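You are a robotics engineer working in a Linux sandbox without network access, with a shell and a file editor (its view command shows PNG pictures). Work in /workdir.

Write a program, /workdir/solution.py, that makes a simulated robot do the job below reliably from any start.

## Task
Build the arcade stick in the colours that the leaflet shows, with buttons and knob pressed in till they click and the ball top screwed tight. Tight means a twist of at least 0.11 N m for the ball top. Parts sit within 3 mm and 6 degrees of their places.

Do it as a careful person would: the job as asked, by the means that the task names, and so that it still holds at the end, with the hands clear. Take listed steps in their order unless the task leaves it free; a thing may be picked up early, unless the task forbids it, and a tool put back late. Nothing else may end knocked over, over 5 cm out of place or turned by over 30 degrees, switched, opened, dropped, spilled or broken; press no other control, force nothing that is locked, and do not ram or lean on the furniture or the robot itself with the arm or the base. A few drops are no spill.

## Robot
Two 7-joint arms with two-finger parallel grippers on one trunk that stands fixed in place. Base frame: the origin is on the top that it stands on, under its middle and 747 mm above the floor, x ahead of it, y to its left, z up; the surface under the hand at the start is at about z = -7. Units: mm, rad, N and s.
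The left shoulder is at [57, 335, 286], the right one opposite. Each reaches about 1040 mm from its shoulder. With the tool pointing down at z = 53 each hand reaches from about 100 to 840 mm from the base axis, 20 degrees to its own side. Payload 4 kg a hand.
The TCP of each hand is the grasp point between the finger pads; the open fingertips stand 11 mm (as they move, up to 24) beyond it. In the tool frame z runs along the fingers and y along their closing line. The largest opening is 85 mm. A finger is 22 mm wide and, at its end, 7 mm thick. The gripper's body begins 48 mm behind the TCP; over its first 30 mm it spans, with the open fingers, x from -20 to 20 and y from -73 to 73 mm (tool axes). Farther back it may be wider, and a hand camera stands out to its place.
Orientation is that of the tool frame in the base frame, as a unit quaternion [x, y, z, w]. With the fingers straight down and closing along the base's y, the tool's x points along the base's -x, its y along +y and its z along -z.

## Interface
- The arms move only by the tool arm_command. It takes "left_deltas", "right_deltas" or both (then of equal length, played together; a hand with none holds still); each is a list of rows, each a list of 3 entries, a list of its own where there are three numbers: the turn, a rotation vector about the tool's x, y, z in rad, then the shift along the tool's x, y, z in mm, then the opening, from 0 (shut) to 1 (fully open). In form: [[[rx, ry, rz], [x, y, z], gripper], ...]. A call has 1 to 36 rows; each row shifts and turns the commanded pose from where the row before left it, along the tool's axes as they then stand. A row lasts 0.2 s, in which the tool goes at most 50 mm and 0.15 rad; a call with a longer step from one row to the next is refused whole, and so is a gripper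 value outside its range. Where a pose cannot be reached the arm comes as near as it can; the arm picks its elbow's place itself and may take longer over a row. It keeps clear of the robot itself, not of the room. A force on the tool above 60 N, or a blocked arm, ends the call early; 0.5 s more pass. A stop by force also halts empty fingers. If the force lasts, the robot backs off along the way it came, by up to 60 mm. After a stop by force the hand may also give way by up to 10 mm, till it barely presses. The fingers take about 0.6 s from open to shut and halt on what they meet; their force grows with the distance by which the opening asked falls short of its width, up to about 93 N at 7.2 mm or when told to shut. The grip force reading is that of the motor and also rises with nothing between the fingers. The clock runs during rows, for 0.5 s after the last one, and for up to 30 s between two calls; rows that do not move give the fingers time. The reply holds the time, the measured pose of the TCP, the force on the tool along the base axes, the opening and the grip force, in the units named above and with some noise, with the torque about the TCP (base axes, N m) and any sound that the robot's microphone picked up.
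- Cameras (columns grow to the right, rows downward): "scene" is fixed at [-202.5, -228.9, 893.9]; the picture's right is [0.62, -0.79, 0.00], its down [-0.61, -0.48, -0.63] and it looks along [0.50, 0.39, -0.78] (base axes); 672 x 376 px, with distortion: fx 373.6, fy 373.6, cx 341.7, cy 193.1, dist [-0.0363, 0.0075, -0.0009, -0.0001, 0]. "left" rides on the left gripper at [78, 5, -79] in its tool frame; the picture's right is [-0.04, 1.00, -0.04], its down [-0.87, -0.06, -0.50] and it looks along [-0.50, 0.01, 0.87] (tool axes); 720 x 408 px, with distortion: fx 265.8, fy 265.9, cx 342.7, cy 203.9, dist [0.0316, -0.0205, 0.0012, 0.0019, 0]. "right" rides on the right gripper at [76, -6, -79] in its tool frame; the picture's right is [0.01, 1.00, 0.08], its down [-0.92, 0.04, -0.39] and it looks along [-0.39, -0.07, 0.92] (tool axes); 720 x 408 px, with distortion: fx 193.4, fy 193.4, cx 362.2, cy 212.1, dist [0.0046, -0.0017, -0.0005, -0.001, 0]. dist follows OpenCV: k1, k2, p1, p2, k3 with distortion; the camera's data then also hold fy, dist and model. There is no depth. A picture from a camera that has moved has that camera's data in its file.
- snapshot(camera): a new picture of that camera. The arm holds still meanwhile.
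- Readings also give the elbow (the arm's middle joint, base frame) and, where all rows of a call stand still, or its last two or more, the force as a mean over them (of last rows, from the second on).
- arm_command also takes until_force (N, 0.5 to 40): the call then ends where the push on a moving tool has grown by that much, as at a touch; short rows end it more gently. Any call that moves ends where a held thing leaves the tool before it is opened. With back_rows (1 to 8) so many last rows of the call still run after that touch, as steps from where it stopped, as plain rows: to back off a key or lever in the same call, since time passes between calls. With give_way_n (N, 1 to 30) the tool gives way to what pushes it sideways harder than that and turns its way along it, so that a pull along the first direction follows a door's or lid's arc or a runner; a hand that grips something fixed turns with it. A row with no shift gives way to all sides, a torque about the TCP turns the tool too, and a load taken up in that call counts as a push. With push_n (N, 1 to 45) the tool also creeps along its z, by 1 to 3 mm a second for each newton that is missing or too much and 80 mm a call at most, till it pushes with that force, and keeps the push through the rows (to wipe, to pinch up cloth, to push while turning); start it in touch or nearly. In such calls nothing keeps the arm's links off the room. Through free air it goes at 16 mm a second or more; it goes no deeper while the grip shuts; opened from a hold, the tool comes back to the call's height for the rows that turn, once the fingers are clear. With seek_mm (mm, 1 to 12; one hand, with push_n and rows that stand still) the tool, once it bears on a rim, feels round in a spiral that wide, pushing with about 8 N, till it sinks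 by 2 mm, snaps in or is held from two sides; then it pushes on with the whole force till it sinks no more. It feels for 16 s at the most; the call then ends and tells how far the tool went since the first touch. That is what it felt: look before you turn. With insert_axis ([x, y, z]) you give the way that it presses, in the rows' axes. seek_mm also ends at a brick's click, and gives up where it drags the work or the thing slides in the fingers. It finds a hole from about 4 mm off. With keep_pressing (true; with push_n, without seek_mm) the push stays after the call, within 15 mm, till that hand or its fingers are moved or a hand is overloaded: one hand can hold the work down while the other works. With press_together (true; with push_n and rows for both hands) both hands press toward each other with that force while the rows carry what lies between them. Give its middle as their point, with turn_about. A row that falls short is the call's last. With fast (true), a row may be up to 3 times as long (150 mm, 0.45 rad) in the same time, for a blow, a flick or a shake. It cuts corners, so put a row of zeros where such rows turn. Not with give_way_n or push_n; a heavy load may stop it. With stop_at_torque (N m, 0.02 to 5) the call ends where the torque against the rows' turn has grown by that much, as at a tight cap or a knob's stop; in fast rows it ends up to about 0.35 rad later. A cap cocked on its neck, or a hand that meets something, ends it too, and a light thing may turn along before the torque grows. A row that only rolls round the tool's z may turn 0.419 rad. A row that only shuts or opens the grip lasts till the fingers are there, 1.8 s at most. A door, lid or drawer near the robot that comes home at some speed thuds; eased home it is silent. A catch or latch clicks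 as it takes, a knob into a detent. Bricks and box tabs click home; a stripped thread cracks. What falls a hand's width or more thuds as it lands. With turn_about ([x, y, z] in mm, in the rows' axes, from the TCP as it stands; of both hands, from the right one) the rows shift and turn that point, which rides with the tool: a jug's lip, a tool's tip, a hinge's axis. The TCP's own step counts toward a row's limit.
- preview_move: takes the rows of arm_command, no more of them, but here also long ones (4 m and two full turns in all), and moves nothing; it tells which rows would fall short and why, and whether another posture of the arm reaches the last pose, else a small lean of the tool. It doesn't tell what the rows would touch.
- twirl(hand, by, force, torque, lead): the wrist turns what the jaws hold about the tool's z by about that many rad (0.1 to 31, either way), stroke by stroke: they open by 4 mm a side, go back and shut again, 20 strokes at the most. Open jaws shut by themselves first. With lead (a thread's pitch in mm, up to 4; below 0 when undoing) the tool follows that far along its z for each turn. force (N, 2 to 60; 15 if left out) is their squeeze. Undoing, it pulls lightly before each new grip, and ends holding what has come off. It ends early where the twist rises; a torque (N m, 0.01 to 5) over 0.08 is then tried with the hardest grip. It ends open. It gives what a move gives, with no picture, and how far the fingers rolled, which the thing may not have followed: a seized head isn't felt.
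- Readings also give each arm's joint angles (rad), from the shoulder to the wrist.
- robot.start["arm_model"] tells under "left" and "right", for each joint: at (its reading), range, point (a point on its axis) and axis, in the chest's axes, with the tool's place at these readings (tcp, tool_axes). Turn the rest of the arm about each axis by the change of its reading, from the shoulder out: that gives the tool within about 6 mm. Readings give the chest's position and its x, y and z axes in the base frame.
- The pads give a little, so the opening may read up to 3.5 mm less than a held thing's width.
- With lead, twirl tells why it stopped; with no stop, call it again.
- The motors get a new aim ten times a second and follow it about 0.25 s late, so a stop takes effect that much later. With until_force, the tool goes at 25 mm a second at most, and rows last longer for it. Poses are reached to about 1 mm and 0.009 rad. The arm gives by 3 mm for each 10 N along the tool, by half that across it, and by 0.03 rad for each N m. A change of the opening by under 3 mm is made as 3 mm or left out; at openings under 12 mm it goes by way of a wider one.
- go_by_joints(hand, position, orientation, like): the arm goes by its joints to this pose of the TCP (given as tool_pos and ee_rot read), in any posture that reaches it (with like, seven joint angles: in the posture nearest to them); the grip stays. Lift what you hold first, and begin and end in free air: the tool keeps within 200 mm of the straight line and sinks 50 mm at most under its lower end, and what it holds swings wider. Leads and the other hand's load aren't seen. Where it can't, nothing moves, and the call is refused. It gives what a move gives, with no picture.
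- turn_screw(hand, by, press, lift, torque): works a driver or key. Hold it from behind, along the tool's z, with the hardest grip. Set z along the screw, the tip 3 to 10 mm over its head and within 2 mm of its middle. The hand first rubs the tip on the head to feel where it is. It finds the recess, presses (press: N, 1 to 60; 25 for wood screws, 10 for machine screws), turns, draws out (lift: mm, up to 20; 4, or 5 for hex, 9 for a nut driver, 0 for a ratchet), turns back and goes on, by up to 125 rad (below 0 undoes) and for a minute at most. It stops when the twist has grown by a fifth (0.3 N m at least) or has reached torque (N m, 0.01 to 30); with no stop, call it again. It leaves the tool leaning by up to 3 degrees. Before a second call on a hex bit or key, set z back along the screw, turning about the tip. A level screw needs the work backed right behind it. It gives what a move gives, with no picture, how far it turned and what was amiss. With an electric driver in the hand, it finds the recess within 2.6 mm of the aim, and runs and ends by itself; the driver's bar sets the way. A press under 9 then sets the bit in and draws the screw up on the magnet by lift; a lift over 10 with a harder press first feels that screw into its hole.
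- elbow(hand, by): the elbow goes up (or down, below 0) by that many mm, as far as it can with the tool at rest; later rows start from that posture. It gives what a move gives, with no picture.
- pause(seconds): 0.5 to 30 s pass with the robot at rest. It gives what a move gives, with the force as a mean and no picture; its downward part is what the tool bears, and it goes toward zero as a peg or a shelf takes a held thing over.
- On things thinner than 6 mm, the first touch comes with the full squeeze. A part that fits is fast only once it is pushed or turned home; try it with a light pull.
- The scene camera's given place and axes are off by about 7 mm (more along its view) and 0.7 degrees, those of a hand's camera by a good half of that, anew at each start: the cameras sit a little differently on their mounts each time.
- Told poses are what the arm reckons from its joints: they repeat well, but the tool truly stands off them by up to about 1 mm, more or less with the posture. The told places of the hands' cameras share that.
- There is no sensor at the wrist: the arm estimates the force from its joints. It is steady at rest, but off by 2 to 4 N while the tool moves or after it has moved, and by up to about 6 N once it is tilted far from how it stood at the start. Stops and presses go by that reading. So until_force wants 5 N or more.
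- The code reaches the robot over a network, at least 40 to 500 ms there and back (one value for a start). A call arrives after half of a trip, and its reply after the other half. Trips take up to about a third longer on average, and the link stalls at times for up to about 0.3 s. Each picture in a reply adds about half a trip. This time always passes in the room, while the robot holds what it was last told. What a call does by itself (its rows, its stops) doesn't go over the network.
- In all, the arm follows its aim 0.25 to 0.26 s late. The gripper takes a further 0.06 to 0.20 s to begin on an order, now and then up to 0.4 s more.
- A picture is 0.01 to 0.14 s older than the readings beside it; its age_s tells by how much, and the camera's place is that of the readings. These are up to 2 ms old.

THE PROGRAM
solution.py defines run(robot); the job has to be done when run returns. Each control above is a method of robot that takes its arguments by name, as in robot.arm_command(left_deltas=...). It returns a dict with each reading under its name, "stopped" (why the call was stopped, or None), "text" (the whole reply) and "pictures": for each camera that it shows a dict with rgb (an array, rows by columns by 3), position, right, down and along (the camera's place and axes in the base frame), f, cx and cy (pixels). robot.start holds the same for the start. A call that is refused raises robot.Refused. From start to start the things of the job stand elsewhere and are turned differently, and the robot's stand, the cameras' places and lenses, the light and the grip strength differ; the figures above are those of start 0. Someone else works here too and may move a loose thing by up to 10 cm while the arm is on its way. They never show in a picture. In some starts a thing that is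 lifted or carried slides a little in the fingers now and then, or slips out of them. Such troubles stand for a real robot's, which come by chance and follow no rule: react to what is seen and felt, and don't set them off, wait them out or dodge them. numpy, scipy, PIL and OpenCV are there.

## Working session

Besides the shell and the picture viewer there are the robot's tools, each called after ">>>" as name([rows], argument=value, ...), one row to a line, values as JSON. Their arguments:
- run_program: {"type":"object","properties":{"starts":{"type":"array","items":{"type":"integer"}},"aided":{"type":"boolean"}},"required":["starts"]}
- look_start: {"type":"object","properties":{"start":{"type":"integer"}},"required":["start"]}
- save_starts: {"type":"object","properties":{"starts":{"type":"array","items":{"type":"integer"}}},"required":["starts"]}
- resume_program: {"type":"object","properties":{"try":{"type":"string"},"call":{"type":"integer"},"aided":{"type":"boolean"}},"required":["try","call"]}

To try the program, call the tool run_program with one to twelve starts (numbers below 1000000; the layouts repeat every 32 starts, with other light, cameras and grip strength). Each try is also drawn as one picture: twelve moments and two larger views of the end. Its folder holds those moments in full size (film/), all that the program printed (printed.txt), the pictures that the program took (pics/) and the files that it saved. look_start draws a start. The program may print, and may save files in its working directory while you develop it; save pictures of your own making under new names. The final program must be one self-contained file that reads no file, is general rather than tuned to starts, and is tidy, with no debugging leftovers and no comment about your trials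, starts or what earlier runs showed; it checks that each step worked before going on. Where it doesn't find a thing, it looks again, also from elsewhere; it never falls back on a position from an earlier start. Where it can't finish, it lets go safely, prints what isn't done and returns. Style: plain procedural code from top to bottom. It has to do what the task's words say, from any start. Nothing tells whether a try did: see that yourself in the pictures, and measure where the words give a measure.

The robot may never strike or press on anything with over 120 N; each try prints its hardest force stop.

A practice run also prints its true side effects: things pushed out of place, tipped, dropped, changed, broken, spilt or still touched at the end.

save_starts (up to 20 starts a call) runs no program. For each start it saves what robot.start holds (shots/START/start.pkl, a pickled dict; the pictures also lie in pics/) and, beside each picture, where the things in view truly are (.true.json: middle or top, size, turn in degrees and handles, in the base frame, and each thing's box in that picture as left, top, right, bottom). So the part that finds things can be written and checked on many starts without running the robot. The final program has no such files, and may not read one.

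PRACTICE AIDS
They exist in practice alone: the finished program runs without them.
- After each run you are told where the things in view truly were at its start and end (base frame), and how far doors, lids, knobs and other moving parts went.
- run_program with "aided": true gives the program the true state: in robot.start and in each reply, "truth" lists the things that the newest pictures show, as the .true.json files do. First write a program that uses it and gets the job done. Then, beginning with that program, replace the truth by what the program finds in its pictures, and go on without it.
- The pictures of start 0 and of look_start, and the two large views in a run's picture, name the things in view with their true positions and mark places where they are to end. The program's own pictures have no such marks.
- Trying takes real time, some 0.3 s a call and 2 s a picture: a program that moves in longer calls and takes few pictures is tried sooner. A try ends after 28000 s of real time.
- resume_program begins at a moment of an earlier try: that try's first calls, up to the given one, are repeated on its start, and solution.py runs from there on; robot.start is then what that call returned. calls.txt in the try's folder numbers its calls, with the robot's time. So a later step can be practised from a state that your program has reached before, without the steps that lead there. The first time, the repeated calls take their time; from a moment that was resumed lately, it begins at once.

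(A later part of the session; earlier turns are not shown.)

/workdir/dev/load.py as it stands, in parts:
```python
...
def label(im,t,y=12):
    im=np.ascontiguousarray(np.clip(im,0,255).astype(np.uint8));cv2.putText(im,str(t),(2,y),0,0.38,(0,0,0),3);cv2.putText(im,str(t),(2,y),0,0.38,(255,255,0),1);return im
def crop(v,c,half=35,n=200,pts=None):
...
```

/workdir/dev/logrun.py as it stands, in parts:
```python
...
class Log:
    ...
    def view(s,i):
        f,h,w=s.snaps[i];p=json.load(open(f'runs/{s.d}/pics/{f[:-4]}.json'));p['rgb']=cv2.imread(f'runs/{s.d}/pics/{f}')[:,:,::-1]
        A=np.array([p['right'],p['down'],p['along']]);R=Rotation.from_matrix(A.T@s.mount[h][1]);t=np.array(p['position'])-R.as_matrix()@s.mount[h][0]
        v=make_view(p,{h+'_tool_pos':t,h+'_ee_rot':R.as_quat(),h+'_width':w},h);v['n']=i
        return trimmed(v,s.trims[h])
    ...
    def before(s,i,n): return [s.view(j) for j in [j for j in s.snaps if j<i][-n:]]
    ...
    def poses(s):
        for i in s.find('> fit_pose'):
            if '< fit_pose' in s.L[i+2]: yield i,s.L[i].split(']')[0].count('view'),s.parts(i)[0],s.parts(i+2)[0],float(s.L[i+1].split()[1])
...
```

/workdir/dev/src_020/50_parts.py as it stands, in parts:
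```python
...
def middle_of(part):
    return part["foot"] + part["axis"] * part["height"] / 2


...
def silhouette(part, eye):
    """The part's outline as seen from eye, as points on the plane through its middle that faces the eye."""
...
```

>>> run_program(starts=[40,42,45,46,48,50,51,53,54,56], aided=true)

```text
start 40: the program ran to its end; ended at 1675 s after 622 calls; force stops 0; side effects: none; picture: runs/024_start40/film.png
truly, at the start (base frame, mm): arcade stick case middle [331.0, -47.0, 38.0], turned -89.0 degrees; shaft sleeve middle [468.0, -230.0, 9.0], turned 169.0 degrees; dust washer middle [383.0, -340.0, 15.0], turned 77.0 degrees; large red button middle [290.0, 192.0, 9.0], turned 136.0 degrees; large yellow button middle [456.0, 316.0, 9.0], turned 91.0 degrees; large green button middle [462.0, 224.0, 9.0], turned 122.0 degrees; large blue button middle [225.0, 231.0, 9.0], turned -159.0 degrees; large blue button middle [355.0, 295.0, 9.0], turned -157.0 degrees; large green button middle [465.0, -68.0, 9.0], turned 85.0 degrees; large yellow button middle [365.0, 168.0, 9.0], turned -147.0 degrees; large red button middle [448.0, 158.0, 9.0], turned 170.0 degrees; small orange button middle [197.0, -308.0, 7.0], turned -148.0 degrees; small black button middle [167.0, -5.0, 7.0], turned 14.0 degrees; small black button middle [189.0, -480.0, 7.0], turned 47.0 degrees; small black button middle [195.0, -181.0, 7.0], turned 80.0 degrees; small black button middle [294.0, -307.0, 7.0], turned 6.0 degrees
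truly, at the end (base frame, mm): arcade stick case middle [331.0, -47.0, 38.0], turned -89.0 degrees; shaft sleeve middle [312.0, 41.0, 56.0], turned 156.0 degrees; dust washer middle [312.0, 40.0, 44.0], turned -112.0 degrees; large red button middle [333.0, -43.0, 37.0], turned 76.0 degrees; large yellow button middle [311.0, -113.0, 37.0], turned -14.0 degrees; large green button middle [348.0, -112.0, 37.0], turned 91.0 degrees; large blue button middle [343.0, -148.0, 37.0], turned -146.0 degrees; large blue button middle [296.0, -44.0, 37.0], turned 127.0 degrees; large green button middle [310.0, -78.0, 37.0], turned 23.0 degrees; large yellow button middle [347.0, -77.0, 37.0], turned 137.0 degrees; large red button middle [306.0, -149.0, 37.0], turned -178.0 degrees; small orange button middle [399.0, -152.0, 38.0], turned -42.0 degrees; small black button middle [395.0, -19.0, 38.0], turned 42.0 degrees; small black button middle [398.0, -119.0, 38.0], turned 41.0 degrees; small black button middle [397.0, -86.0, 38.0], turned 154.0 degrees; small black button middle [396.0, -52.0, 38.0], turned -10.0 degrees
The stick is built.

start 42: the program ran to its end; ended at 2858 s after 1067 calls; force stops 0; side effects: none; picture: runs/024_start42/film.png
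truly, at the start (base frame, mm): arcade stick case middle [278.0, -94.0, 37.0], turned 19.0 degrees; shaft sleeve middle [255.0, -259.0, 6.0], turned -124.0 degrees; dust washer middle [412.0, -312.0, 13.0], turned 97.0 degrees; large yellow button middle [204.0, 109.0, 6.0], turned -17.0 degrees; large blue button middle [296.0, 380.0, 6.0], turned 10.0 degrees; large green button middle [341.0, 275.0, 6.0], turned -142.0 degrees; large red button middle [333.0, 86.0, 6.0], turned -168.0 degrees; large red button middle [424.0, 288.0, 6.0], turned -138.0 degrees; large green button middle [360.0, 150.0, 6.0], turned -138.0 degrees; large blue button middle [118.0, 198.0, 6.0], turned -9.0 degrees; large yellow button middle [255.0, 274.0, 6.0], turned 126.0 degrees; small orange button middle [77.0, -180.0, 4.0], turned 131.0 degrees; small black button middle [496.0, -249.0, 4.0], turned -21.0 degrees; small black button middle [216.0, -328.0, 4.0], turned -142.0 degrees; small black button middle [488.0, -127.0, 4.0], turned -135.0 degrees; small black button middle [491.0, -195.0, 4.0], turned -4.0 degrees
truly, at the end (base frame, mm): arcade stick case middle [278.0, -95.0, 37.0], turned 19.0 degrees; shaft sleeve middle [198.0, -142.0, 56.0], turned -19.0 degrees; dust washer middle [198.0, -142.0, 43.0], turned 178.0 degrees; large yellow button middle [388.0, -88.0, 36.0], turned -4.0 degrees; large blue button middle [351.0, -94.0, 36.0], turned 69.0 degrees; large green button middle [317.0, -106.0, 36.0], turned 173.0 degrees; large red button middle [375.0, -51.0, 36.0], turned -99.0 degrees; large red button middle [286.0, -131.0, 36.0], turned -95.0 degrees; large green button middle [339.0, -57.0, 36.0], turned -7.0 degrees; large blue button middle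 [304.0, -69.0, 36.0], turned 79.0 degrees; large yellow button middle [274.0, -94.0, 36.0], turned 93.0 degrees; small orange button middle [198.0, -51.0, 37.0], turned 5.0 degrees; small black button middle [330.0, -6.0, 37.0], turned -164.0 degrees; small black button middle [231.0, -40.0, 37.0], turned -100.0 degrees; small black button middle [264.0, -28.0, 37.0], turned 41.0 degrees; small black button middle [297.0, -17.0, 37.0], turned 21.0 degrees
orange small button for hole 1: the fingers did not close on the part
orange small button for hole 6: the fingers met something beside the part
grey knob: the right arm stopped on its way: stopped (right hand): the held thing left the tool; the commanded pose is now the measured one
grey knob: the right arm stopped on its way: stopped (right hand): the held thing left the tool; the commanded pose is now the measured one
black washer: the left arm stopped on its way: stopped (left hand): the held thing left the tool; the commanded pose is now the measured one
black washer: the part did not come up
black washer: the part did not go into its seat
pink ball: the part did not come up
The stick is built.

start 45: the program ran to its end; ended at 1872 s after 688 calls; force stops 0; side effects: none; picture: runs/024_start45/film.png
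truly, at the start (base frame, mm): arcade stick case middle [303.0, 163.0, 37.0], turned -88.0 degrees; shaft sleeve middle [118.0, 60.0, 6.0], turned -133.0 degrees; dust washer middle [414.0, -128.0, 12.0], turned 79.0 degrees; large red button middle [262.0, 485.0, 6.0], turned -110.0 degrees; large blue button middle [164.0, 351.0, 6.0], turned -122.0 degrees; large green button middle [401.0, 368.0, 6.0], turned -106.0 degrees; large yellow button middle [314.0, 358.0, 6.0], turned -18.0 degrees; large yellow button middle [419.0, 442.0, 6.0], turned -98.0 degrees; large green button middle [413.0, 591.0, 6.0], turned -106.0 degrees; large blue button middle [464.0, 158.0, 6.0], turned 24.0 degrees; large red button middle [116.0, 461.0, 6.0], turned -122.0 degrees; small orange button middle [123.0, -7.0, 4.0], turned -147.0 degrees; small black button middle [94.0, 186.0, 4.0], turned -15.0 degrees; small black button middle [223.0, -18.0, 4.0], turned 82.0 degrees; small black button middle [465.0, 35.0, 4.0], turned -3.0 degrees; small black button middle [324.0, -18.0, 4.0], turned 0.0 degrees
truly, at the end (base frame, mm): arcade stick case middle [305.0, 159.0, 37.0], turned -89.0 degrees; shaft sleeve middle [285.0, 249.0, 55.0], turned 119.0 degrees; dust washer middle [285.0, 249.0, 42.0], turned -103.0 degrees; large red button middle [307.0, 163.0, 35.0], turned 126.0 degrees; large blue button middle [284.0, 89.0, 35.0], turned 73.0 degrees; large green button middle [322.0, 90.0, 35.0], turned -92.0 degrees; large yellow button middle [317.0, 53.0, 35.0], turned -18.0 degrees; large yellow button middle [268.0, 162.0, 35.0], turned -159.0 degrees; large green button middle [283.0, 125.0, 35.0], turned 119.0 degrees; large blue button middle [322.0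, 126.0, 35.0], turned -38.0 degrees; large red button middle [279.0, 52.0, 35.0], turned -2.0 degrees; small orange button middle [370.0, 221.0, 37.0], turned 106.0 degrees; small black button middle [374.0, 83.0, 37.0], turned 149.0 degrees; small black button middle [372.0, 152.0, 37.0], turned -19.0 degrees; small black button middle [373.0, 118.0, 37.0], turned -66.0 degrees; small black button middle [371.0, 187.0, 37.0], turned -1.0 degrees
black small button for hole 3: the left arm stopped on its way: stopped (left hand): the held thing left the tool; the commanded pose is now the measured one
red large button for hole 14: the left arm stopped on its way: stopped (left hand): the held thing left the tool; the commanded pose is now the measured one
black washer: the right arm stopped on its way: stopped (right hand): the held thing left the tool; the commanded pose is now the measured one
The stick is built.

start 46: the program ran to its end; ended at 1330 s after 496 calls; force stops 0; side effects: none; picture: runs/024_start46/film.png
truly, at the start (base frame, mm): arcade stick case middle [227.0, -21.0, 43.0], turned 170.0 degrees; shaft sleeve middle [462.0, -343.0, 12.0], turned 1.0 degrees; dust washer middle [323.0, -250.0, 19.0], turned 91.0 degrees; large red button middle [420.0, 302.0, 12.0], turned 99.0 degrees; large yellow button middle [381.0, 413.0, 12.0], turned 98.0 degrees; large green button middle [287.0, 286.0, 12.0], turned 65.0 degrees; large blue button middle [85.0, 237.0, 12.0], turned -50.0 degrees; large blue button middle [214.0, 279.0, 12.0], turned 109.0 degrees; large green button middle [307.0, 158.0, 12.0], turned 141.0 degrees; large yellow button middle [408.0, 202.0, 12.0], turned -102.0 degrees; large red button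 middle [407.0, 144.0, 12.0], turned 173.0 degrees; small orange button middle [104.0, -197.0, 10.0], turned 10.0 degrees; small black button middle [392.0, -317.0, 10.0], turned 107.0 degrees; small black button middle [425.0, 88.0, 10.0], turned 47.0 degrees; small black button middle [433.0, -86.0, 10.0], turned -144.0 degrees; small orange button middle [234.0, -286.0, 10.0], turned -59.0 degrees
truly, at the end (base frame, mm): arcade stick case middle [223.0, -21.0, 43.0], turned 169.0 degrees; shaft sleeve middle [316.0, -20.0, 62.0], turned -109.0 degrees; dust washer middle [316.0, -21.0, 49.0], turned -102.0 degrees; large red button middle [124.0, 28.0, 42.0], turned 50.0 degrees; large yellow button middle [159.0, 15.0, 42.0], turned 66.0 degrees; large green button middle [195.0, 8.0, 42.0], turned -180.0 degrees; large blue button middle [234.0, 15.0, 42.0], turned -70.0 degrees; large blue button middle [116.0, -10.0, 42.0], turned 76.0 degrees; large green button middle [151.0, -23.0, 42.0], turned -147.0 degrees; large yellow button middle [187.0, -30.0, 42.0], turned 136.0 degrees; large red button middle [226.0, -23.0, 42.0], turned 92.0 degrees; small orange button middle [99.0, -65.0, 43.0], turned -51.0 degrees; small black button middle [168.0, -79.0, 43.0], turned 177.0 degrees; small black button middle [134.0, -72.0, 43.0], turned -112.0 degrees; small black button middle [236.0, -92.0, 43.0], turned -65.0 degrees; small black button middle [202.0, -85.0, 43.0], turned -179.0 degrees
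The stick is built.

start 48: the program ran to its end; ended at 1354 s after 484 calls; force stops 0; side effects: none; picture: runs/024_start48/film.png
truly, at the start (base frame, mm): arcade stick case middle [334.0, -79.0, 45.0], turned -91.0 degrees; shaft sleeve middle [206.0, -349.0, 14.0], turned -170.0 degrees; dust washer middle [398.0, -342.0, 20.0], turned 93.0 degrees; large red button middle [497.0, -68.0, 13.0], turned 91.0 degrees; large blue button middle [482.0, 120.0, 13.0], turned -148.0 degrees; large green button middle [279.0, 254.0, 13.0], turned -63.0 degrees; large yellow button middle [234.0, 349.0, 13.0], turned 166.0 degrees; large yellow button middle [311.0, 167.0, 13.0], turned -124.0 degrees; large green button middle [137.0, 27.0, 13.0], turned -45.0 degrees; large blue button middle [96.0, 224.0, 13.0], turned 66.0 degrees; large red button middle [549.0, 178.0, 13.0], turned 143.0 degrees; small orange button middle [141.0, -52.0, 12.0], turned -11.0 degrees; small black button middle [130.0, -187.0, 12.0], turned -171.0 degrees; small black button middle [261.0, -304.0, 12.0], turned -32.0 degrees; small black button middle [482.0, -298.0, 12.0], turned 45.0 degrees; small black button middle [158.0, -296.0, 12.0], turned -54.0 degrees
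truly, at the end (base frame, mm): arcade stick case middle [334.0, -78.0, 45.0], turned -91.0 degrees; shaft sleeve middle [317.0, 16.0, 65.0], turned 149.0 degrees; dust washer middle [317.0, 15.0, 51.0], turned 84.0 degrees; large red button middle [336.0, -74.0, 44.0], turned -101.0 degrees; large blue button middle [350.0, -112.0, 44.0], turned 109.0 degrees; large green button middle [310.0, -112.0, 44.0], turned -131.0 degrees; large yellow button middle [296.0, -74.0, 44.0], turned 89.0 degrees; large yellow button middle [342.0, -188.0, 44.0], turned -109.0 degrees; large green button middle [349.0, -150.0, 44.0], turned -2.0 degrees; large blue button middle [309.0, -149.0, 44.0], turned 99.0 degrees; large red button middle [303.0, -187.0, 44.0], turned 99.0 degrees; small orange button middle [404.0, -16.0, 45.0], turned -86.0 degrees; small black button middle [403.0, -88.0, 45.0], turned 54.0 degrees; small black button middle [404.0, -52.0, 45.0], turned -62.0 degrees; small black button middle [403.0, -123.0, 45.0], turned -2.0 degrees; small black button middle [402.0, -159.0, 45.0], turned 22.0 degrees
The stick is built.

start 50: the program ran to its end; ended at 2127 s after 683 calls; force stops 0; side effects: none; picture: runs/024_start50/film.png
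truly, at the start (base frame, mm): arcade stick case middle [339.0, -13.0, 41.0], turned 103.0 degrees; shaft sleeve middle [490.0, 32.0, 9.0], turned 133.0 degrees; dust washer middle [289.0, -299.0, 16.0], turned 82.0 degrees; large red button middle [425.0, 252.0, 9.0], turned 52.0 degrees; large blue button middle [485.0, 335.0, 9.0], turned -101.0 degrees; large green button middle [244.0, 393.0, 9.0], turned -94.0 degrees; large yellow button middle [92.0, 185.0, 9.0], turned 74.0 degrees; large yellow button middle [107.0, 42.0, 9.0], turned -21.0 degrees; large green button middle [86.0, -28.0, 9.0], turned -13.0 degrees; large blue button middle [286.0, 322.0, 9.0], turned 162.0 degrees; large red button middle [228.0, 238.0, 9.0], turned 99.0 degrees; small orange button middle [375.0, -248.0, 7.0], turned 137.0 degrees; small black button middle [174.0, 1.0, 7.0], turned 75.0 degrees; small black button middle [208.0, -286.0, 7.0], turned 83.0 degrees; small black button middle [401.0, -381.0, 7.0], turned -110.0 degrees; small black button middle [137.0, -93.0, 7.0], turned -31.0 degrees
truly, at the end (base frame, mm): arcade stick case middle [355.0, 44.0, 41.0], turned 105.0 degrees; dust washer middle [289.0, -299.0, 16.0], turned 82.0 degrees; large red button middle [356.0, 158.0, 40.0], turned -88.0 degrees; large blue button middle [359.0, 120.0, 40.0], turned -26.0 degrees; large green button middle [320.0, 110.0, 40.0], turned 115.0 degrees; large yellow button middle [317.0, 148.0, 40.0], turned 60.0 degrees; large yellow button middle [392.0, 50.0, 40.0], turned 129.0 degrees; large green button middle [369.0, 83.0, 40.0], turned -56.0 degrees; large blue button middle [330.0, 73.0, 40.0], turned -138.0 degrees; large red button middle [354.0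, 39.0, 40.0], turned 146.0 degrees; small orange button middle [303.0, -35.0, 41.0], turned -148.0 degrees; small black button middle [285.0, 34.0, 41.0], turned -178.0 degrees; small black button middle [276.0, 69.0, 41.0], turned 20.0 degrees; small black button middle [267.0, 104.0, 41.0], turned -154.0 degrees; small black button middle [294.0, -1.0, 41.0], turned 90.0 degrees; small orange button middle [257.0, 139.0, 41.0], turned 19.0 degrees
black sleeve: the part is not where it was
black sleeve: the part is not where it was
black sleeve: the part is not where it was
black sleeve: the part is not where it was
black sleeve: the right arm cannot get out of the way
black sleeve: the right arm cannot get out of the way
black sleeve: the right arm cannot get out of the way
black sleeve: the right arm cannot get out of the way
black sleeve: the right arm cannot get out of the way
black sleeve: the right arm cannot get out of the way
black sleeve: the right arm cannot get out of the way
black sleeve: the right arm cannot get out of the way
black sleeve: the right arm cannot get out of the way
black sleeve: the right arm cannot get out of the way
black sleeve: the right arm cannot get out of the way
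black sleeve: the right arm cannot get out of the way
black sleeve: the right arm cannot get out of the way
black sleeve: the right arm cannot get out of the way
Stopped: the black sleeve could not be fitted
Stopped: the right arm cannot get out of the way
Not done: black sleeve, black washer, pink ball

start 51: the program ran to its end; ended at 1633 s after 738 calls; force stops 0; side effects: none; picture: runs/024_start51/film.png
truly, at the start (base frame, mm): arcade stick case middle [244.0, 96.0, 34.0], turned -85.0 degrees; shaft sleeve middle [103.0, -221.0, 5.0], turned -102.0 degrees; dust washer middle [338.0, -147.0, 11.0], turned 105.0 degrees; large red button middle [204.0, 361.0, 4.0], turned 147.0 degrees; large blue button middle [72.0, 183.0, 4.0], turned -69.0 degrees; large green button middle [250.0, 468.0, 4.0], turned 167.0 degrees; large yellow button middle [344.0, 290.0, 4.0], turned 88.0 degrees; large yellow button middle [292.0, 569.0, 4.0], turned 42.0 degrees; large green button middle [3.0, 188.0, 4.0], turned 79.0 degrees; large blue button middle [469.0, 463.0, 4.0], turned 107.0 degrees; large red button middle [134.0, 537.0, 4.0], turned -107.0 degrees; small orange button middle [444.0, -261.0, 3.0], turned -113.0 degrees; small black button middle [263.0, -191.0, 3.0], turned 138.0 degrees; small black button middle [176.0, -91.0, 3.0], turned 132.0 degrees; small black button middle [168.0, -215.0, 3.0], turned -110.0 degrees; small black button middle [342.0, -293.0, 3.0], turned 64.0 degrees
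truly, at the end (base frame, mm): arcade stick case middle [245.0, 98.0, 34.0], turned -84.0 degrees; shaft sleeve middle [219.0, 183.0, 52.0], turned 57.0 degrees; dust washer middle [218.0, 183.0, 39.0], turned 33.0 degrees; large red button middle [247.0, 102.0, 33.0], turned 123.0 degrees; large blue button middle [264.0, 69.0, 33.0], turned 165.0 degrees; large green button middle [227.0, 65.0, 33.0], turned 68.0 degrees; large yellow button middle [266.0, -1.0, 33.0], turned 102.0 degrees; large yellow button middle [210.0, 98.0, 33.0], turned -11.0 degrees; large green button middle [267.0, 34.0, 33.0], turned -54.0 degrees; large blue button middle [231.0, 30.0, 33.0], turned 39.0 degrees; large red button middle [229.0, -5.0, 33.0], turned 100.0 degrees; small orange button middle [321.0, -1.0, 34.0], turned 24.0 degrees; small black button middle [310.0, 97.0, 34.0], turned 121.0 degrees; small black button middle [306.0, 130.0, 34.0], turned 145.0 degrees; small black button middle [317.0, 32.0, 34.0], turned -11.0 degrees; small black button middle [313.0, 65.0, 34.0], turned 42.0 degrees
black sleeve: the left arm stopped on its way: stopped (left hand): the held thing left the tool; the commanded pose is now the measured one
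The stick is built.

start 53: the program ran to its end; ended at 1387 s after 490 calls; force stops 0; side effects: none; picture: runs/024_start53/film.png
truly, at the start (base frame, mm): arcade stick case middle [341.0, 96.0, 46.0], turned -91.0 degrees; shaft sleeve middle [362.0, -318.0, 14.0], turned -32.0 degrees; dust washer middle [396.0, -159.0, 21.0], turned -111.0 degrees; large red button middle [406.0, 400.0, 13.0], turned -68.0 degrees; large yellow button middle [320.0, -196.0, 13.0], turned 147.0 degrees; large green button middle [167.0, 414.0, 13.0], turned -85.0 degrees; large blue button middle [263.0, -238.0, 13.0], turned -114.0 degrees; large blue button middle [274.0, 410.0, 13.0], turned 158.0 degrees; large green button middle [270.0, -164.0, 13.0], turned -169.0 degrees; large yellow button middle [204.0, 121.0, 13.0], turned -23.0 degrees; large red button middle [211.0, 441.0, 13.0], turned -58.0 degrees; small orange button middle [275.0, 343.0, 12.0], turned -170.0 degrees; small black button middle [475.0, -186.0, 12.0], turned -56.0 degrees; small black button middle [470.0, -254.0, 12.0], turned 170.0 degrees; small black button middle [148.0, -172.0, 12.0], turned 160.0 degrees; small black button middle [437.0, 330.0, 12.0], turned 85.0 degrees
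truly, at the end (base frame, mm): arcade stick case middle [341.0, 96.0, 46.0], turned -91.0 degrees; shaft sleeve middle [362.0, -318.0, 14.0], turned -32.0 degrees; dust washer middle [396.0, -159.0, 21.0], turned -111.0 degrees; large red button middle [406.0, 400.0, 13.0], turned -68.0 degrees; large yellow button middle [320.0, -196.0, 13.0], turned 147.0 degrees; large green button middle [167.0, 414.0, 13.0], turned -85.0 degrees; large blue button middle [263.0, -238.0, 13.0], turned -114.0 degrees; large blue button middle [273.0, 424.0, 13.0], turned -176.0 degrees; large green button middle [270.0, -164.0, 13.0], turned -169.0 degrees; large yellow button middle [204.0, 121.0, 13.0], turned -23.0 degrees; large red button middle [211.0, 441.0, 13.0], turned -58.0 degrees; small orange button middle [377.0, 407.0, 12.0], turned -141.0 degrees; small black button middle [410.0, 13.0, 46.0], turned -175.0 degrees; small black button middle [411.0, 50.0, 46.0], turned 141.0 degrees; small black button middle [412.0, 123.0, 46.0], turned 115.0 degrees; small black button middle [412.0, 86.0, 46.0], turned 41.0 degrees
orange small button for hole 6: the part did not come up
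orange small button for hole 6: the fingers met something beside the part
orange small button for hole 6: the fingers met something beside the part
orange small button for hole 6: the fingers met something beside the part
Stopped: the orange small button for hole 6 could not be fitted
Not done: orange small button for hole 6, grey knob, red large button for hole 7, yellow large button for hole 8, green large button for hole 9, blue large button for hole 10, blue large button for hole 11, green large button for hole 12, yellow large button for hole 13, red large button for hole 14, black sleeve, black washer, pink ball

start 54: the program ran to its end; ended at 1810 s after 690 calls; force stops 0; side effects: none; picture: runs/024_start54/film.png
truly, at the start (base frame, mm): arcade stick case middle [374.0, -71.0, 38.0], turned -92.0 degrees; shaft sleeve middle [279.0, -368.0, 9.0], turned 156.0 degrees; dust washer middle [371.0, -405.0, 15.0], turned -90.0 degrees; large red button middle [167.0, -10.0, 8.0], turned 171.0 degrees; large yellow button middle [300.0, -324.0, 8.0], turned -167.0 degrees; large green button middle [245.0, 55.0, 8.0], turned 137.0 degrees; large blue button middle [344.0, 304.0, 8.0], turned 109.0 degrees; large blue button middle [371.0, 121.0, 8.0], turned -150.0 degrees; large green button middle [200.0, -345.0, 8.0], turned 25.0 degrees; large yellow button middle [417.0, 209.0, 8.0], turned -63.0 degrees; large red button middle [549.0, 266.0, 8.0], turned -129.0 degrees; small orange button middle [271.0, 328.0, 7.0], turned 99.0 degrees; small black button middle [80.0, 216.0, 7.0], turned 162.0 degrees; small black button middle [174.0, -279.0, 7.0], turned 146.0 degrees; small black button middle [392.0, -238.0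, 7.0], turned 22.0 degrees; small black button middle [304.0, 218.0, 7.0], turned -72.0 degrees
truly, at the end (base frame, mm): arcade stick case middle [377.0, -72.0, 38.0], turned -93.0 degrees; shaft sleeve middle [365.0, 15.0, 56.0], turned 149.0 degrees; dust washer middle [365.0, 14.0, 43.0], turned -151.0 degrees; large red button middle [379.0, -68.0, 36.0], turned -165.0 degrees; large yellow button middle [351.0, -136.0, 36.0], turned -122.0 degrees; large green button middle [388.0, -138.0, 36.0], turned -100.0 degrees; large blue button middle [343.0, -66.0, 36.0], turned 97.0 degrees; large blue button middle [380.0, -173.0, 36.0], turned -59.0 degrees; large green button middle [354.0, -101.0, 36.0], turned -172.0 degrees; large yellow button middle [390.0, -104.0, 36.0], turned -106.0 degrees; large red button middle [344.0, -170.0, 36.0], turned 146.0 degrees; small orange button middle [434.0, -181.0, 38.0], turned 117.0 degrees; small black button middle [436.0, -149.0, 38.0], turned -31.0 degrees; small black button middle [438.0, -116.0, 38.0], turned -138.0 degrees; small black button middle [442.0, -50.0, 38.0], turned 16.0 degrees; small black button middle [440.0, -83.0, 38.0], turned -160.0 degrees
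The stick is built.

start 56: the program ran to its end; ended at 1643 s after 636 calls; force stops 0; side effects: none; picture: runs/024_start56/film.png
truly, at the start (base frame, mm): arcade stick case middle [363.0, -77.0, 42.0], turned -177.0 degrees; shaft sleeve middle [576.0, -416.0, 10.0], turned 99.0 degrees; dust washer middle [383.0, -383.0, 17.0], turned 66.0 degrees; large yellow button middle [289.0, -447.0, 9.0], turned 143.0 degrees; large blue button middle [442.0, 151.0, 9.0], turned 178.0 degrees; large green button middle [240.0, 280.0, 9.0], turned -80.0 degrees; large red button middle [96.0, 68.0, 9.0], turned -135.0 degrees; large red button middle [461.0, -381.0, 9.0], turned 125.0 degrees; large green button middle [141.0, 188.0, 9.0], turned -105.0 degrees; large blue button middle [185.0, -413.0, 9.0], turned -118.0 degrees; large yellow button middle [115.0, -23.0, 9.0], turned 70.0 degrees; small orange button middle [133.0, -173.0, 8.0], turned -121.0 degrees; small black button middle [514.0, 150.0, 8.0], turned 136.0 degrees; small black button middle [300.0, 313.0, 8.0], turned 1.0 degrees; small black button middle [398.0, -222.0, 8.0], turned -45.0 degrees; small black button middle [274.0, -251.0, 8.0], turned 171.0 degrees
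truly, at the end (base frame, mm): arcade stick case middle [364.0, -79.0, 42.0], turned -177.0 degrees; dust washer middle [458.0, -55.0, 48.0], turned -122.0 degrees; large yellow button middle [252.0, -54.0, 41.0], turned -117.0 degrees; large blue button middle [331.0, -97.0, 41.0], turned 101.0 degrees; large green button middle [293.0, -99.0, 41.0], turned -160.0 degrees; large red button middle [366.0, -40.0, 41.0], turned 71.0 degrees; large red button middle [254.0, -95.0, 41.0], turned 136.0 degrees; large green button middle [329.0, -57.0, 41.0], turned -152.0 degrees; large blue button middle [291.0, -59.0, 41.0], turned 30.0 degrees; large yellow button middle [368.0, -81.0, 41.0], turned -65.0 degrees; small orange button middle [432.0, -146.0, 42.0], turned 115.0 degrees; small black button middle [287.0, -153.0, 42.0], turned 11.0 degrees; small black button middle [323.0, -151.0, 42.0], turned -48.0 degrees; small black button middle [359.0, -150.0, 42.0], turned -124.0 degrees; small black button middle [395.0, -148.0, 42.0], turned 105.0 degrees; small orange button middle [251.0, -155.0, 42.0], turned -20.0 degrees
green large button for hole 12: the fingers did not close on the part
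pink ball: the part did not go into its seat
The stick is built.
```

```bash
cd /workdir; python3 dev/sum.py 024 | cut -c1-420
```

```text
== start40 cal [0.22, 0.69, 0.15, 0.19] real 1533 cpu 100 MB 495 tight ['T']
   washer black washer 649:S(0.86 t0 z0) 
   ball pink ball 805:S(0.62 t132 z1) D 856:S(0.59 t105 z1) D 907:S(0.69 t72 z0) D 963:S(0.74 t0 z0) 
== start42 cal [0.21, 0.21, 0.17, 0.17] real 2659 cpu 312 MB 479 tight ['T']
   0 orange small [fingers not close on part] 139:S(0.59 t0 z0) 
   5 orange small [fingers met something beside p] 437:S(0.51 t0 z0) 
   knob grey knob [right  (right hand): held thin] 529:S(0.64 t180 z0) D [right  (right hand): held thin] 581:S(0.58 t0 z0) 
   13 yellow large 879:S(0.59 t0 z0) 
   washer black washer 1013:S(0.85 t0 z0) [left  (left hand): held thing ] 1069:S(0.87 t0 z0) [not come up] 1124:S(0.88 t0 z0) 1143:miss [not go into its seat] 1193:S(0.72 t0 z49) 
   ball pink ball 1263:S(0.84 t135 z1) D 1314:S(0.82 t119 z1) D 1364:S(0.74 t147 z1) D 1413:S(0.79 t123 z1) D 1463:S(0.79 t132 z1) D 1512:S(0.80 t123 z1) D 1562:S(0.74 t111 z1) [not come up] ...
== start45 cal [0.28, 0.27, 0.24, 0.25] real 1667 cpu 89 MB 426 tight ['T']
   2 black small [left  (left hand): held thing ] 211:S(0.64 t83 z49) D 270:S(0.95 t0 z0) 
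   13 red large [left  (left hand): held thing ] 778:S(0.93 t0 z0) 
   washer black washer [right  (right hand): held thin] 902:S(0.88 t0 z0) 
   ball pink ball 998:S(0.84 t0 z0) 
== start46 cal [0.18, 0.17, 0.24, 0.26] real 1295 cpu 61 MB 503 tight ['T']
   washer black washer 666:S(0.74 t0 z48) 
   ball pink ball 736:S(0.75 t0 z48) 
== start48 cal [0.15, 0.18, 0.25, 0.64] real 1257 cpu 58 MB 460 tight ['T']
   washer black washer 651:S(0.68 t0 z47) 
   ball pink ball 721:S(0.90 t0 z0) 
== start50 cal [0.2, 0.2, 0.22, 0.3] real 2494 cpu 938 MB 487 tight []
   sleeve black sleeve [is not where it was] 676:S(0.59 t0 z0) [is not where it was] 735:S(0.58 t0 z0) [is not where it was] 780:S(0.59 t0 z0) [is not where it was] 1039:S(0.42 t0 z51) [right arm cannot get out of wa] [right arm cannot get out of wa] [right arm cannot get out of wa] [right arm cannot get out of wa] [right arm cannot get out of wa] [right arm cannot get out of wa] ...
== start51 cal [0.14, 0.14, 0.15, 0.15] real 1581 cpu 98 MB 469 tight ['T']
   sleeve black sleeve [left  (left hand): held thing ] 764:S(0.73 t90 z0) D 816:S(0.90 t0 z0) 
   washer black washer 910:S(0.75 t0 z48) 
   ball pink ball 974:S(0.63 t102 z47) D 1036:S(0.67 t0 z0) 
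== start53 cal [0.19, 0.19, 0.17, 0.17] real 1331 cpu 317 MB 472 tight []
   5 orange small [not come up] 303:S(0.59 t83 z0) [fingers met something beside p] 348:S(0.62 t83 z0) [fingers met something beside p] 393:S(0.61 t83 z0) [fingers met something beside p] 
== start54 cal [0.18, 0.24, 0.14, 0.19] real 1878 cpu 253 MB 455 tight ['T']
   5 orange small 499:S(0.50 t0 z0) 
   washer black washer 920:S(0.90 t0 z0) 
   ball pink ball 1011:S(0.71 t69 z0) D 1061:S(0.80 t0 z0) 
== start56 cal [0.16, 0.16, 0.2, 0.2] real 1548 cpu 89 MB 503 tight ['T']
   11 green large [fingers not close on part] 518:S(0.87 t0 z0) 
   washer black washer 698:S(0.85 t0 z0) 
   ball pink ball 792:S(0.77 t108 z53) D 841:S(0.68 t135 z1) D 895:S(0.76 t0 z1) 913:miss 923:miss 933:miss [not go into its seat] D 976:S(0.70 t0 z0) 
```

```bash
cd /workdir
g() { grep -v "snap\|follow_case\|suspects\|take_stock\|close_views\|back_off" | cut -c1-210; }; grep -n "> do_step {place=sleeve" runs/024_start50/log.txt; sed -n '618,682p' runs/024_start50/log.txt | g | grep -v "go_by"; echo ...; sed -n '1020,1050p' runs/024_start50/log.txt | g
```

```text
619:> do_step {place=sleeve colour=black shape=sleeve}
    #409 arm_c r  [355.8, 156.9, 138.5] F [0.3, 0.7, 0.0] w 85.2 T 0.08 t 802.6  
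> do_step {place=sleeve colour=black shape=sleeve}
  > bring {place=sleeve colour=black shape=sleeve} [<black sleeve [490.81 30.51 -5.33] 0.87>]
    > pick {hand=right cost=1.08 pitch=0.00 heading=3.39 part=<black sleeve [490.81 30.51 -5.33] 0.87> width=13.81 shallow=0.00 sighted=True}
      !! pick Setback('the part is not where it was')
    !! bring Setback('the part is not where it was')
    #412 arm_c r  [491.2, 31.0, 133.6] F [0.0, 0.4, 0.2] w 85.2 T -0.04 t 814.5  
    #413 arm_c r  [490.7, 30.3, 164.9] F [0.2, -2.0, -0.7] w 85.2 T 0.07 t 815.5  
    #414 arm_c r  [490.5, 30.5, 164.5] F [0.1, -1.6, -0.4] w 85.2 T 0.06 t 816.4  
  > search {place=sleeve colour=black shape=sleeve}
    > fit_pose [view, view, view, view] <black sleeve [396.72 -43.11 46.19] 0.51> [0. 0. 0.]
    JUDGED 0.44
    < fit_pose <black sleeve [396.37 -43.11 45.72] 0.61>
    > fit_pose [view, view, view, view] <black sleeve [489.74 30.45 -5.33] 0.47> [0. 0. 0.]
    JUDGED 0.59
    < fit_pose <black sleeve [490.09 30.8  -6.27] 0.75>
  < search <black sleeve [490.09 30.8  -6.27] 0.59>
  > bring {place=sleeve colour=black shape=sleeve} [<black sleeve [490.09 30.8  -6.27] 0.59>]
    > pick {hand=right cost=0.96 pitch=0.00 heading=3.40 part=<black sleeve [490.09 30.8  -6.27] 0.59> width=13.81 shallow=0.00 sighted=True}
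...
      #626 go_by r  [341.9, -125.7, 324.1] F [1.3, 2.6, -1.1] w 85.2 T -0.02 t 1612.6  
      #627 go_by r  [46.7, 88.9, 74.1] F [-0.1, 2.7, 2.2] w 85.2 T 0.05 t 1620.4  
      #629 go_by r  [318.5, 34.2, 285.5] F [-0.2, -0.2, -1.2] w 85.2 T 0.0 t 1628.7  
      #630 go_by r  [-29.3, 107.7, 285.1] F [1.7, 0.5, -0.2] w 85.2 T 0.06 t 1631.7  
      #631 go_by r  [-46.7, 70.5, 78.5] F [-1.7, 1.0, -0.3] w 85.2 T 0.02 t 1633.7  
      #633 go_by r  [-28.7, 108.9, 285.4] F [-2.4, 0.7, -1.5] w 85.2 T -0.05 t 1637.2  
      #634 go_by r  [-46.7, 80.8, 74.0] F [0.2, -1.1, 1.2] w 85.2 T -0.06 t 1645.1  
      #636 go_by r  [145.7, 7.2, 323.7] F [0.6, 2.4, -2.1] w 85.2 T 0.06 t 1653.8  
   !refused go_by_joints it found no way there; nothing moved
      #637 go_by r  [95.3, -206.0, 392.7] F [1.1, 1.9, -1.2] w 85.2 T -0.01 t 1656.8  
      #638 go_by r  [-48.0, -258.8, 392.8] F [1.5, -0.3, -0.6] w 85.2 T 0.12 t 1660.7  
      #639 go_by r  [-85.9, 58.6, 32.2] F [-0.9, -0.5, -1.9] w 85.2 T 0.33 t 1668.4  
    > fit_pose [view, view, view, view] <black sleeve [-57.  24.88  1.57] 0.33 tilt 90 az 45> [0. 0. 0.]
    JUDGED 0.23
    < fit_pose <black sleeve [-47.08 32.55 -1.83] 0.33 tilt 90 az 40>
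  < search <black sleeve [396.3 -43.18 45.72] 0.42>
  > check_seated {place=sleeve colour=black shape=sleeve}
    > park right
      !! park Setback('the right arm cannot get out of the way')
    !! check_seated Setback('the right arm cannot get out of the way')
    #641 arm_c r  [-85.9, 58.5, 32.3] F [-0.9, -0.7, -1.8] w 85.2 T 0.35 t 1699.5  
    #642 arm_c r  [-86.1, 58.1, 164.8] F [-1.3, 1.2, -3.3] w 85.2 T 0.07 t 1701.6  
    #643 arm_c r  [-86.2, 58.1, 165.1] F [-1.4, 1.2, -3.8] w 85.2 T 0.12 t 1702.5  
  > search {place=sleeve colour=black shape=sleeve}
    > park right
```

```bash
cd /workdir && g() { grep -v "snap\|follow_case\|suspects\|take_stock\|close_views\|back_off" | cut -c1-210; }; sed -n '250,312p;346,356p;392,402p' runs/024_start53/log.txt | g | grep -v go_by; cat > /tmp/v.py <<'E'
exec(open('dev/load.py').read()); exec(open('dev/logrun.py').read())
rows=[]
for d,lo,hi in (('024_start50',660,740),('024_start53',290,350)):
    g=Log(d)
    for i,n,sus,fit,j in g.poses():
        if lo<=i<=hi and j>0.35:
            k=[x for x in g.snaps if x>i][0]
            V=g.before(i,n)+[g.view(k)];ims=[crop(v,middle_of(fit),60,240,silhouette(fit,v['eye'])) for v in V]+[np.zeros((240,240,3),np.uint8)]*(4-n)
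            rows.append(label(np.hstack(ims),f'{d[-2:]} {i} j{j}'))
cv2.imwrite('dev/a.png',np.vstack(rows)[:,:,::-1])
E
python3 /tmp/v.py
```

```text
    > park left
    > pick {hand=right cost=1.36 pitch=0.14 heading=1.29 part=<orange small [275.51 343.39 -1.21] 0.86> width=28.08 shallow=0.00 sighted=True}
      #168 arm_c r  [275.1, 340.9, 66.8] F [2.6, 0.4, -0.2] w 40.5 T 0.07 t 385.2  
      #169 arm_c r {until_force=8} [275.2, 341.4, 37.2] F [0.6, 0.5, -2.2] w 40.5 T 0.1 t 387.1  
      #170 arm_c r  [275.2, 341.4, 37.6] F [0.7, 0.6, -2.1] w 28.0 T 0.11 t 388.8  
      #171 arm_c r  [275.9, 340.8, 137.1] F [2.5, 0.9, -1.9] w 20.9 T 0.06 t 390.4  stopped in row 4 (right hand): the held thing left the tool
      !! pick Setback('the part did not come up')
    !! bring Setback('the part did not come up')
    #172 arm_c r  [275.9, 340.9, 137.3] F [2.4, 0.9, -1.8] w 32.8 T 0.06 t 391.5  
    #173 arm_c r  [275.9, 341.1, 169.6] F [0.8, -1.0, -1.5] w 32.8 T -0.12 t 392.6  
    #174 arm_c r  [275.9, 341.4, 168.8] F [0.6, -0.6, -1.2] w 85.3 T -0.12 t 394.0  
  > search {place=5 colour=orange shape=small}
      > park right
    > fit_pose [view, view, view, view] <orange small [377.98 395.91 12.83] 0.60 tilt 90 az 90> [0. 0. 0.]
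    JUDGED 0.59
    < fit_pose <orange small [379.48 395.64 10.24] 0.68 tilt 83 az 100>
  < search <orange small [379.48 395.64 10.24] 0.59 tilt 83 az 100>
  > bring {place=5 colour=orange shape=small} [<orange small [379.48 395.64 10.24] 0.59 tilt 83 az 100>]
    > pick {hand=left cost=0.13 pitch=-0.42 heading=1.75 part=<orange small [379.48 395.64 10.24] 0.59 tilt 83 az 100> width=28.08 shallow=0.00 sighted=True}
      #196 arm_c l  [375.6, 418.5, 61.2] F [-0.9, 0.9, 0.4] w 40.5 T 0.16 t 472.5  
      #197 arm_c l {until_force=8} [376.1, 418.4, 45.9] F [1.7, 0.7, 3.0] w 40.5 T -0.07 t 474.1  stopped in row 1 (left hand): TOUCH
      !! pick Setback('the fingers met something beside the part')
    > fit_pose [view, view, view, view] <orange small [377.04 395.08 12.83] 0.65 tilt 90 az 90> [0. 0. 0.]
    JUDGED 0.62
    < fit_pose <orange small [379.49 395.37 10.64] 0.69 tilt 83 az 100>
  < search <orange small [379.49 395.37 10.64] 0.62 tilt 83 az 100>
  > bring {place=5 colour=orange shape=small} [<orange small [379.49 395.37 10.64] 0.62 tilt 83 az 100>]
    > pick {hand=left cost=0.13 pitch=-0.42 heading=1.75 part=<orange small [379.49 395.37 10.64] 0.62 tilt 83 az 100> width=28.08 shallow=0.00 sighted=True}
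      #220 arm_c l  [375.3, 418.3, 61.6] F [-0.4, 1.6, 2.0] w 40.5 T -0.01 t 555.5  
      #221 arm_c l {until_force=8} [375.8, 419.0, 45.6] F [0.2, 1.2, 1.3] w 40.5 T -0.03 t 557.3  stopped in row 1 (left hand): TOUCH
    JUDGED 0.61
    < fit_pose <orange small [379.69 395.49 10.44] 0.69 tilt 83 az 100>
  < search <orange small [379.69 395.49 10.44] 0.61 tilt 83 az 100>
  > bring {place=5 colour=orange shape=small} [<orange small [379.69 395.49 10.44] 0.61 tilt 83 az 100>]
    > pick {hand=left cost=0.13 pitch=-0.42 heading=1.75 part=<orange small [379.69 395.49 10.44] 0.61 tilt 83 az 100> width=28.08 shallow=0.00 sighted=True}
      #244 arm_c l  [374.8, 418.4, 61.6] F [-0.3, 1.9, 1.7] w 40.5 T 0.01 t 637.6  
      #245 arm_c l {until_force=8} [375.5, 419.4, 45.5] F [-1.0, 0.3, 2.2] w 40.5 T 0.01 t 639.3  stopped in row 1 (left hand): TOUCH
      !! pick Setback('the fingers met something beside the part')
```

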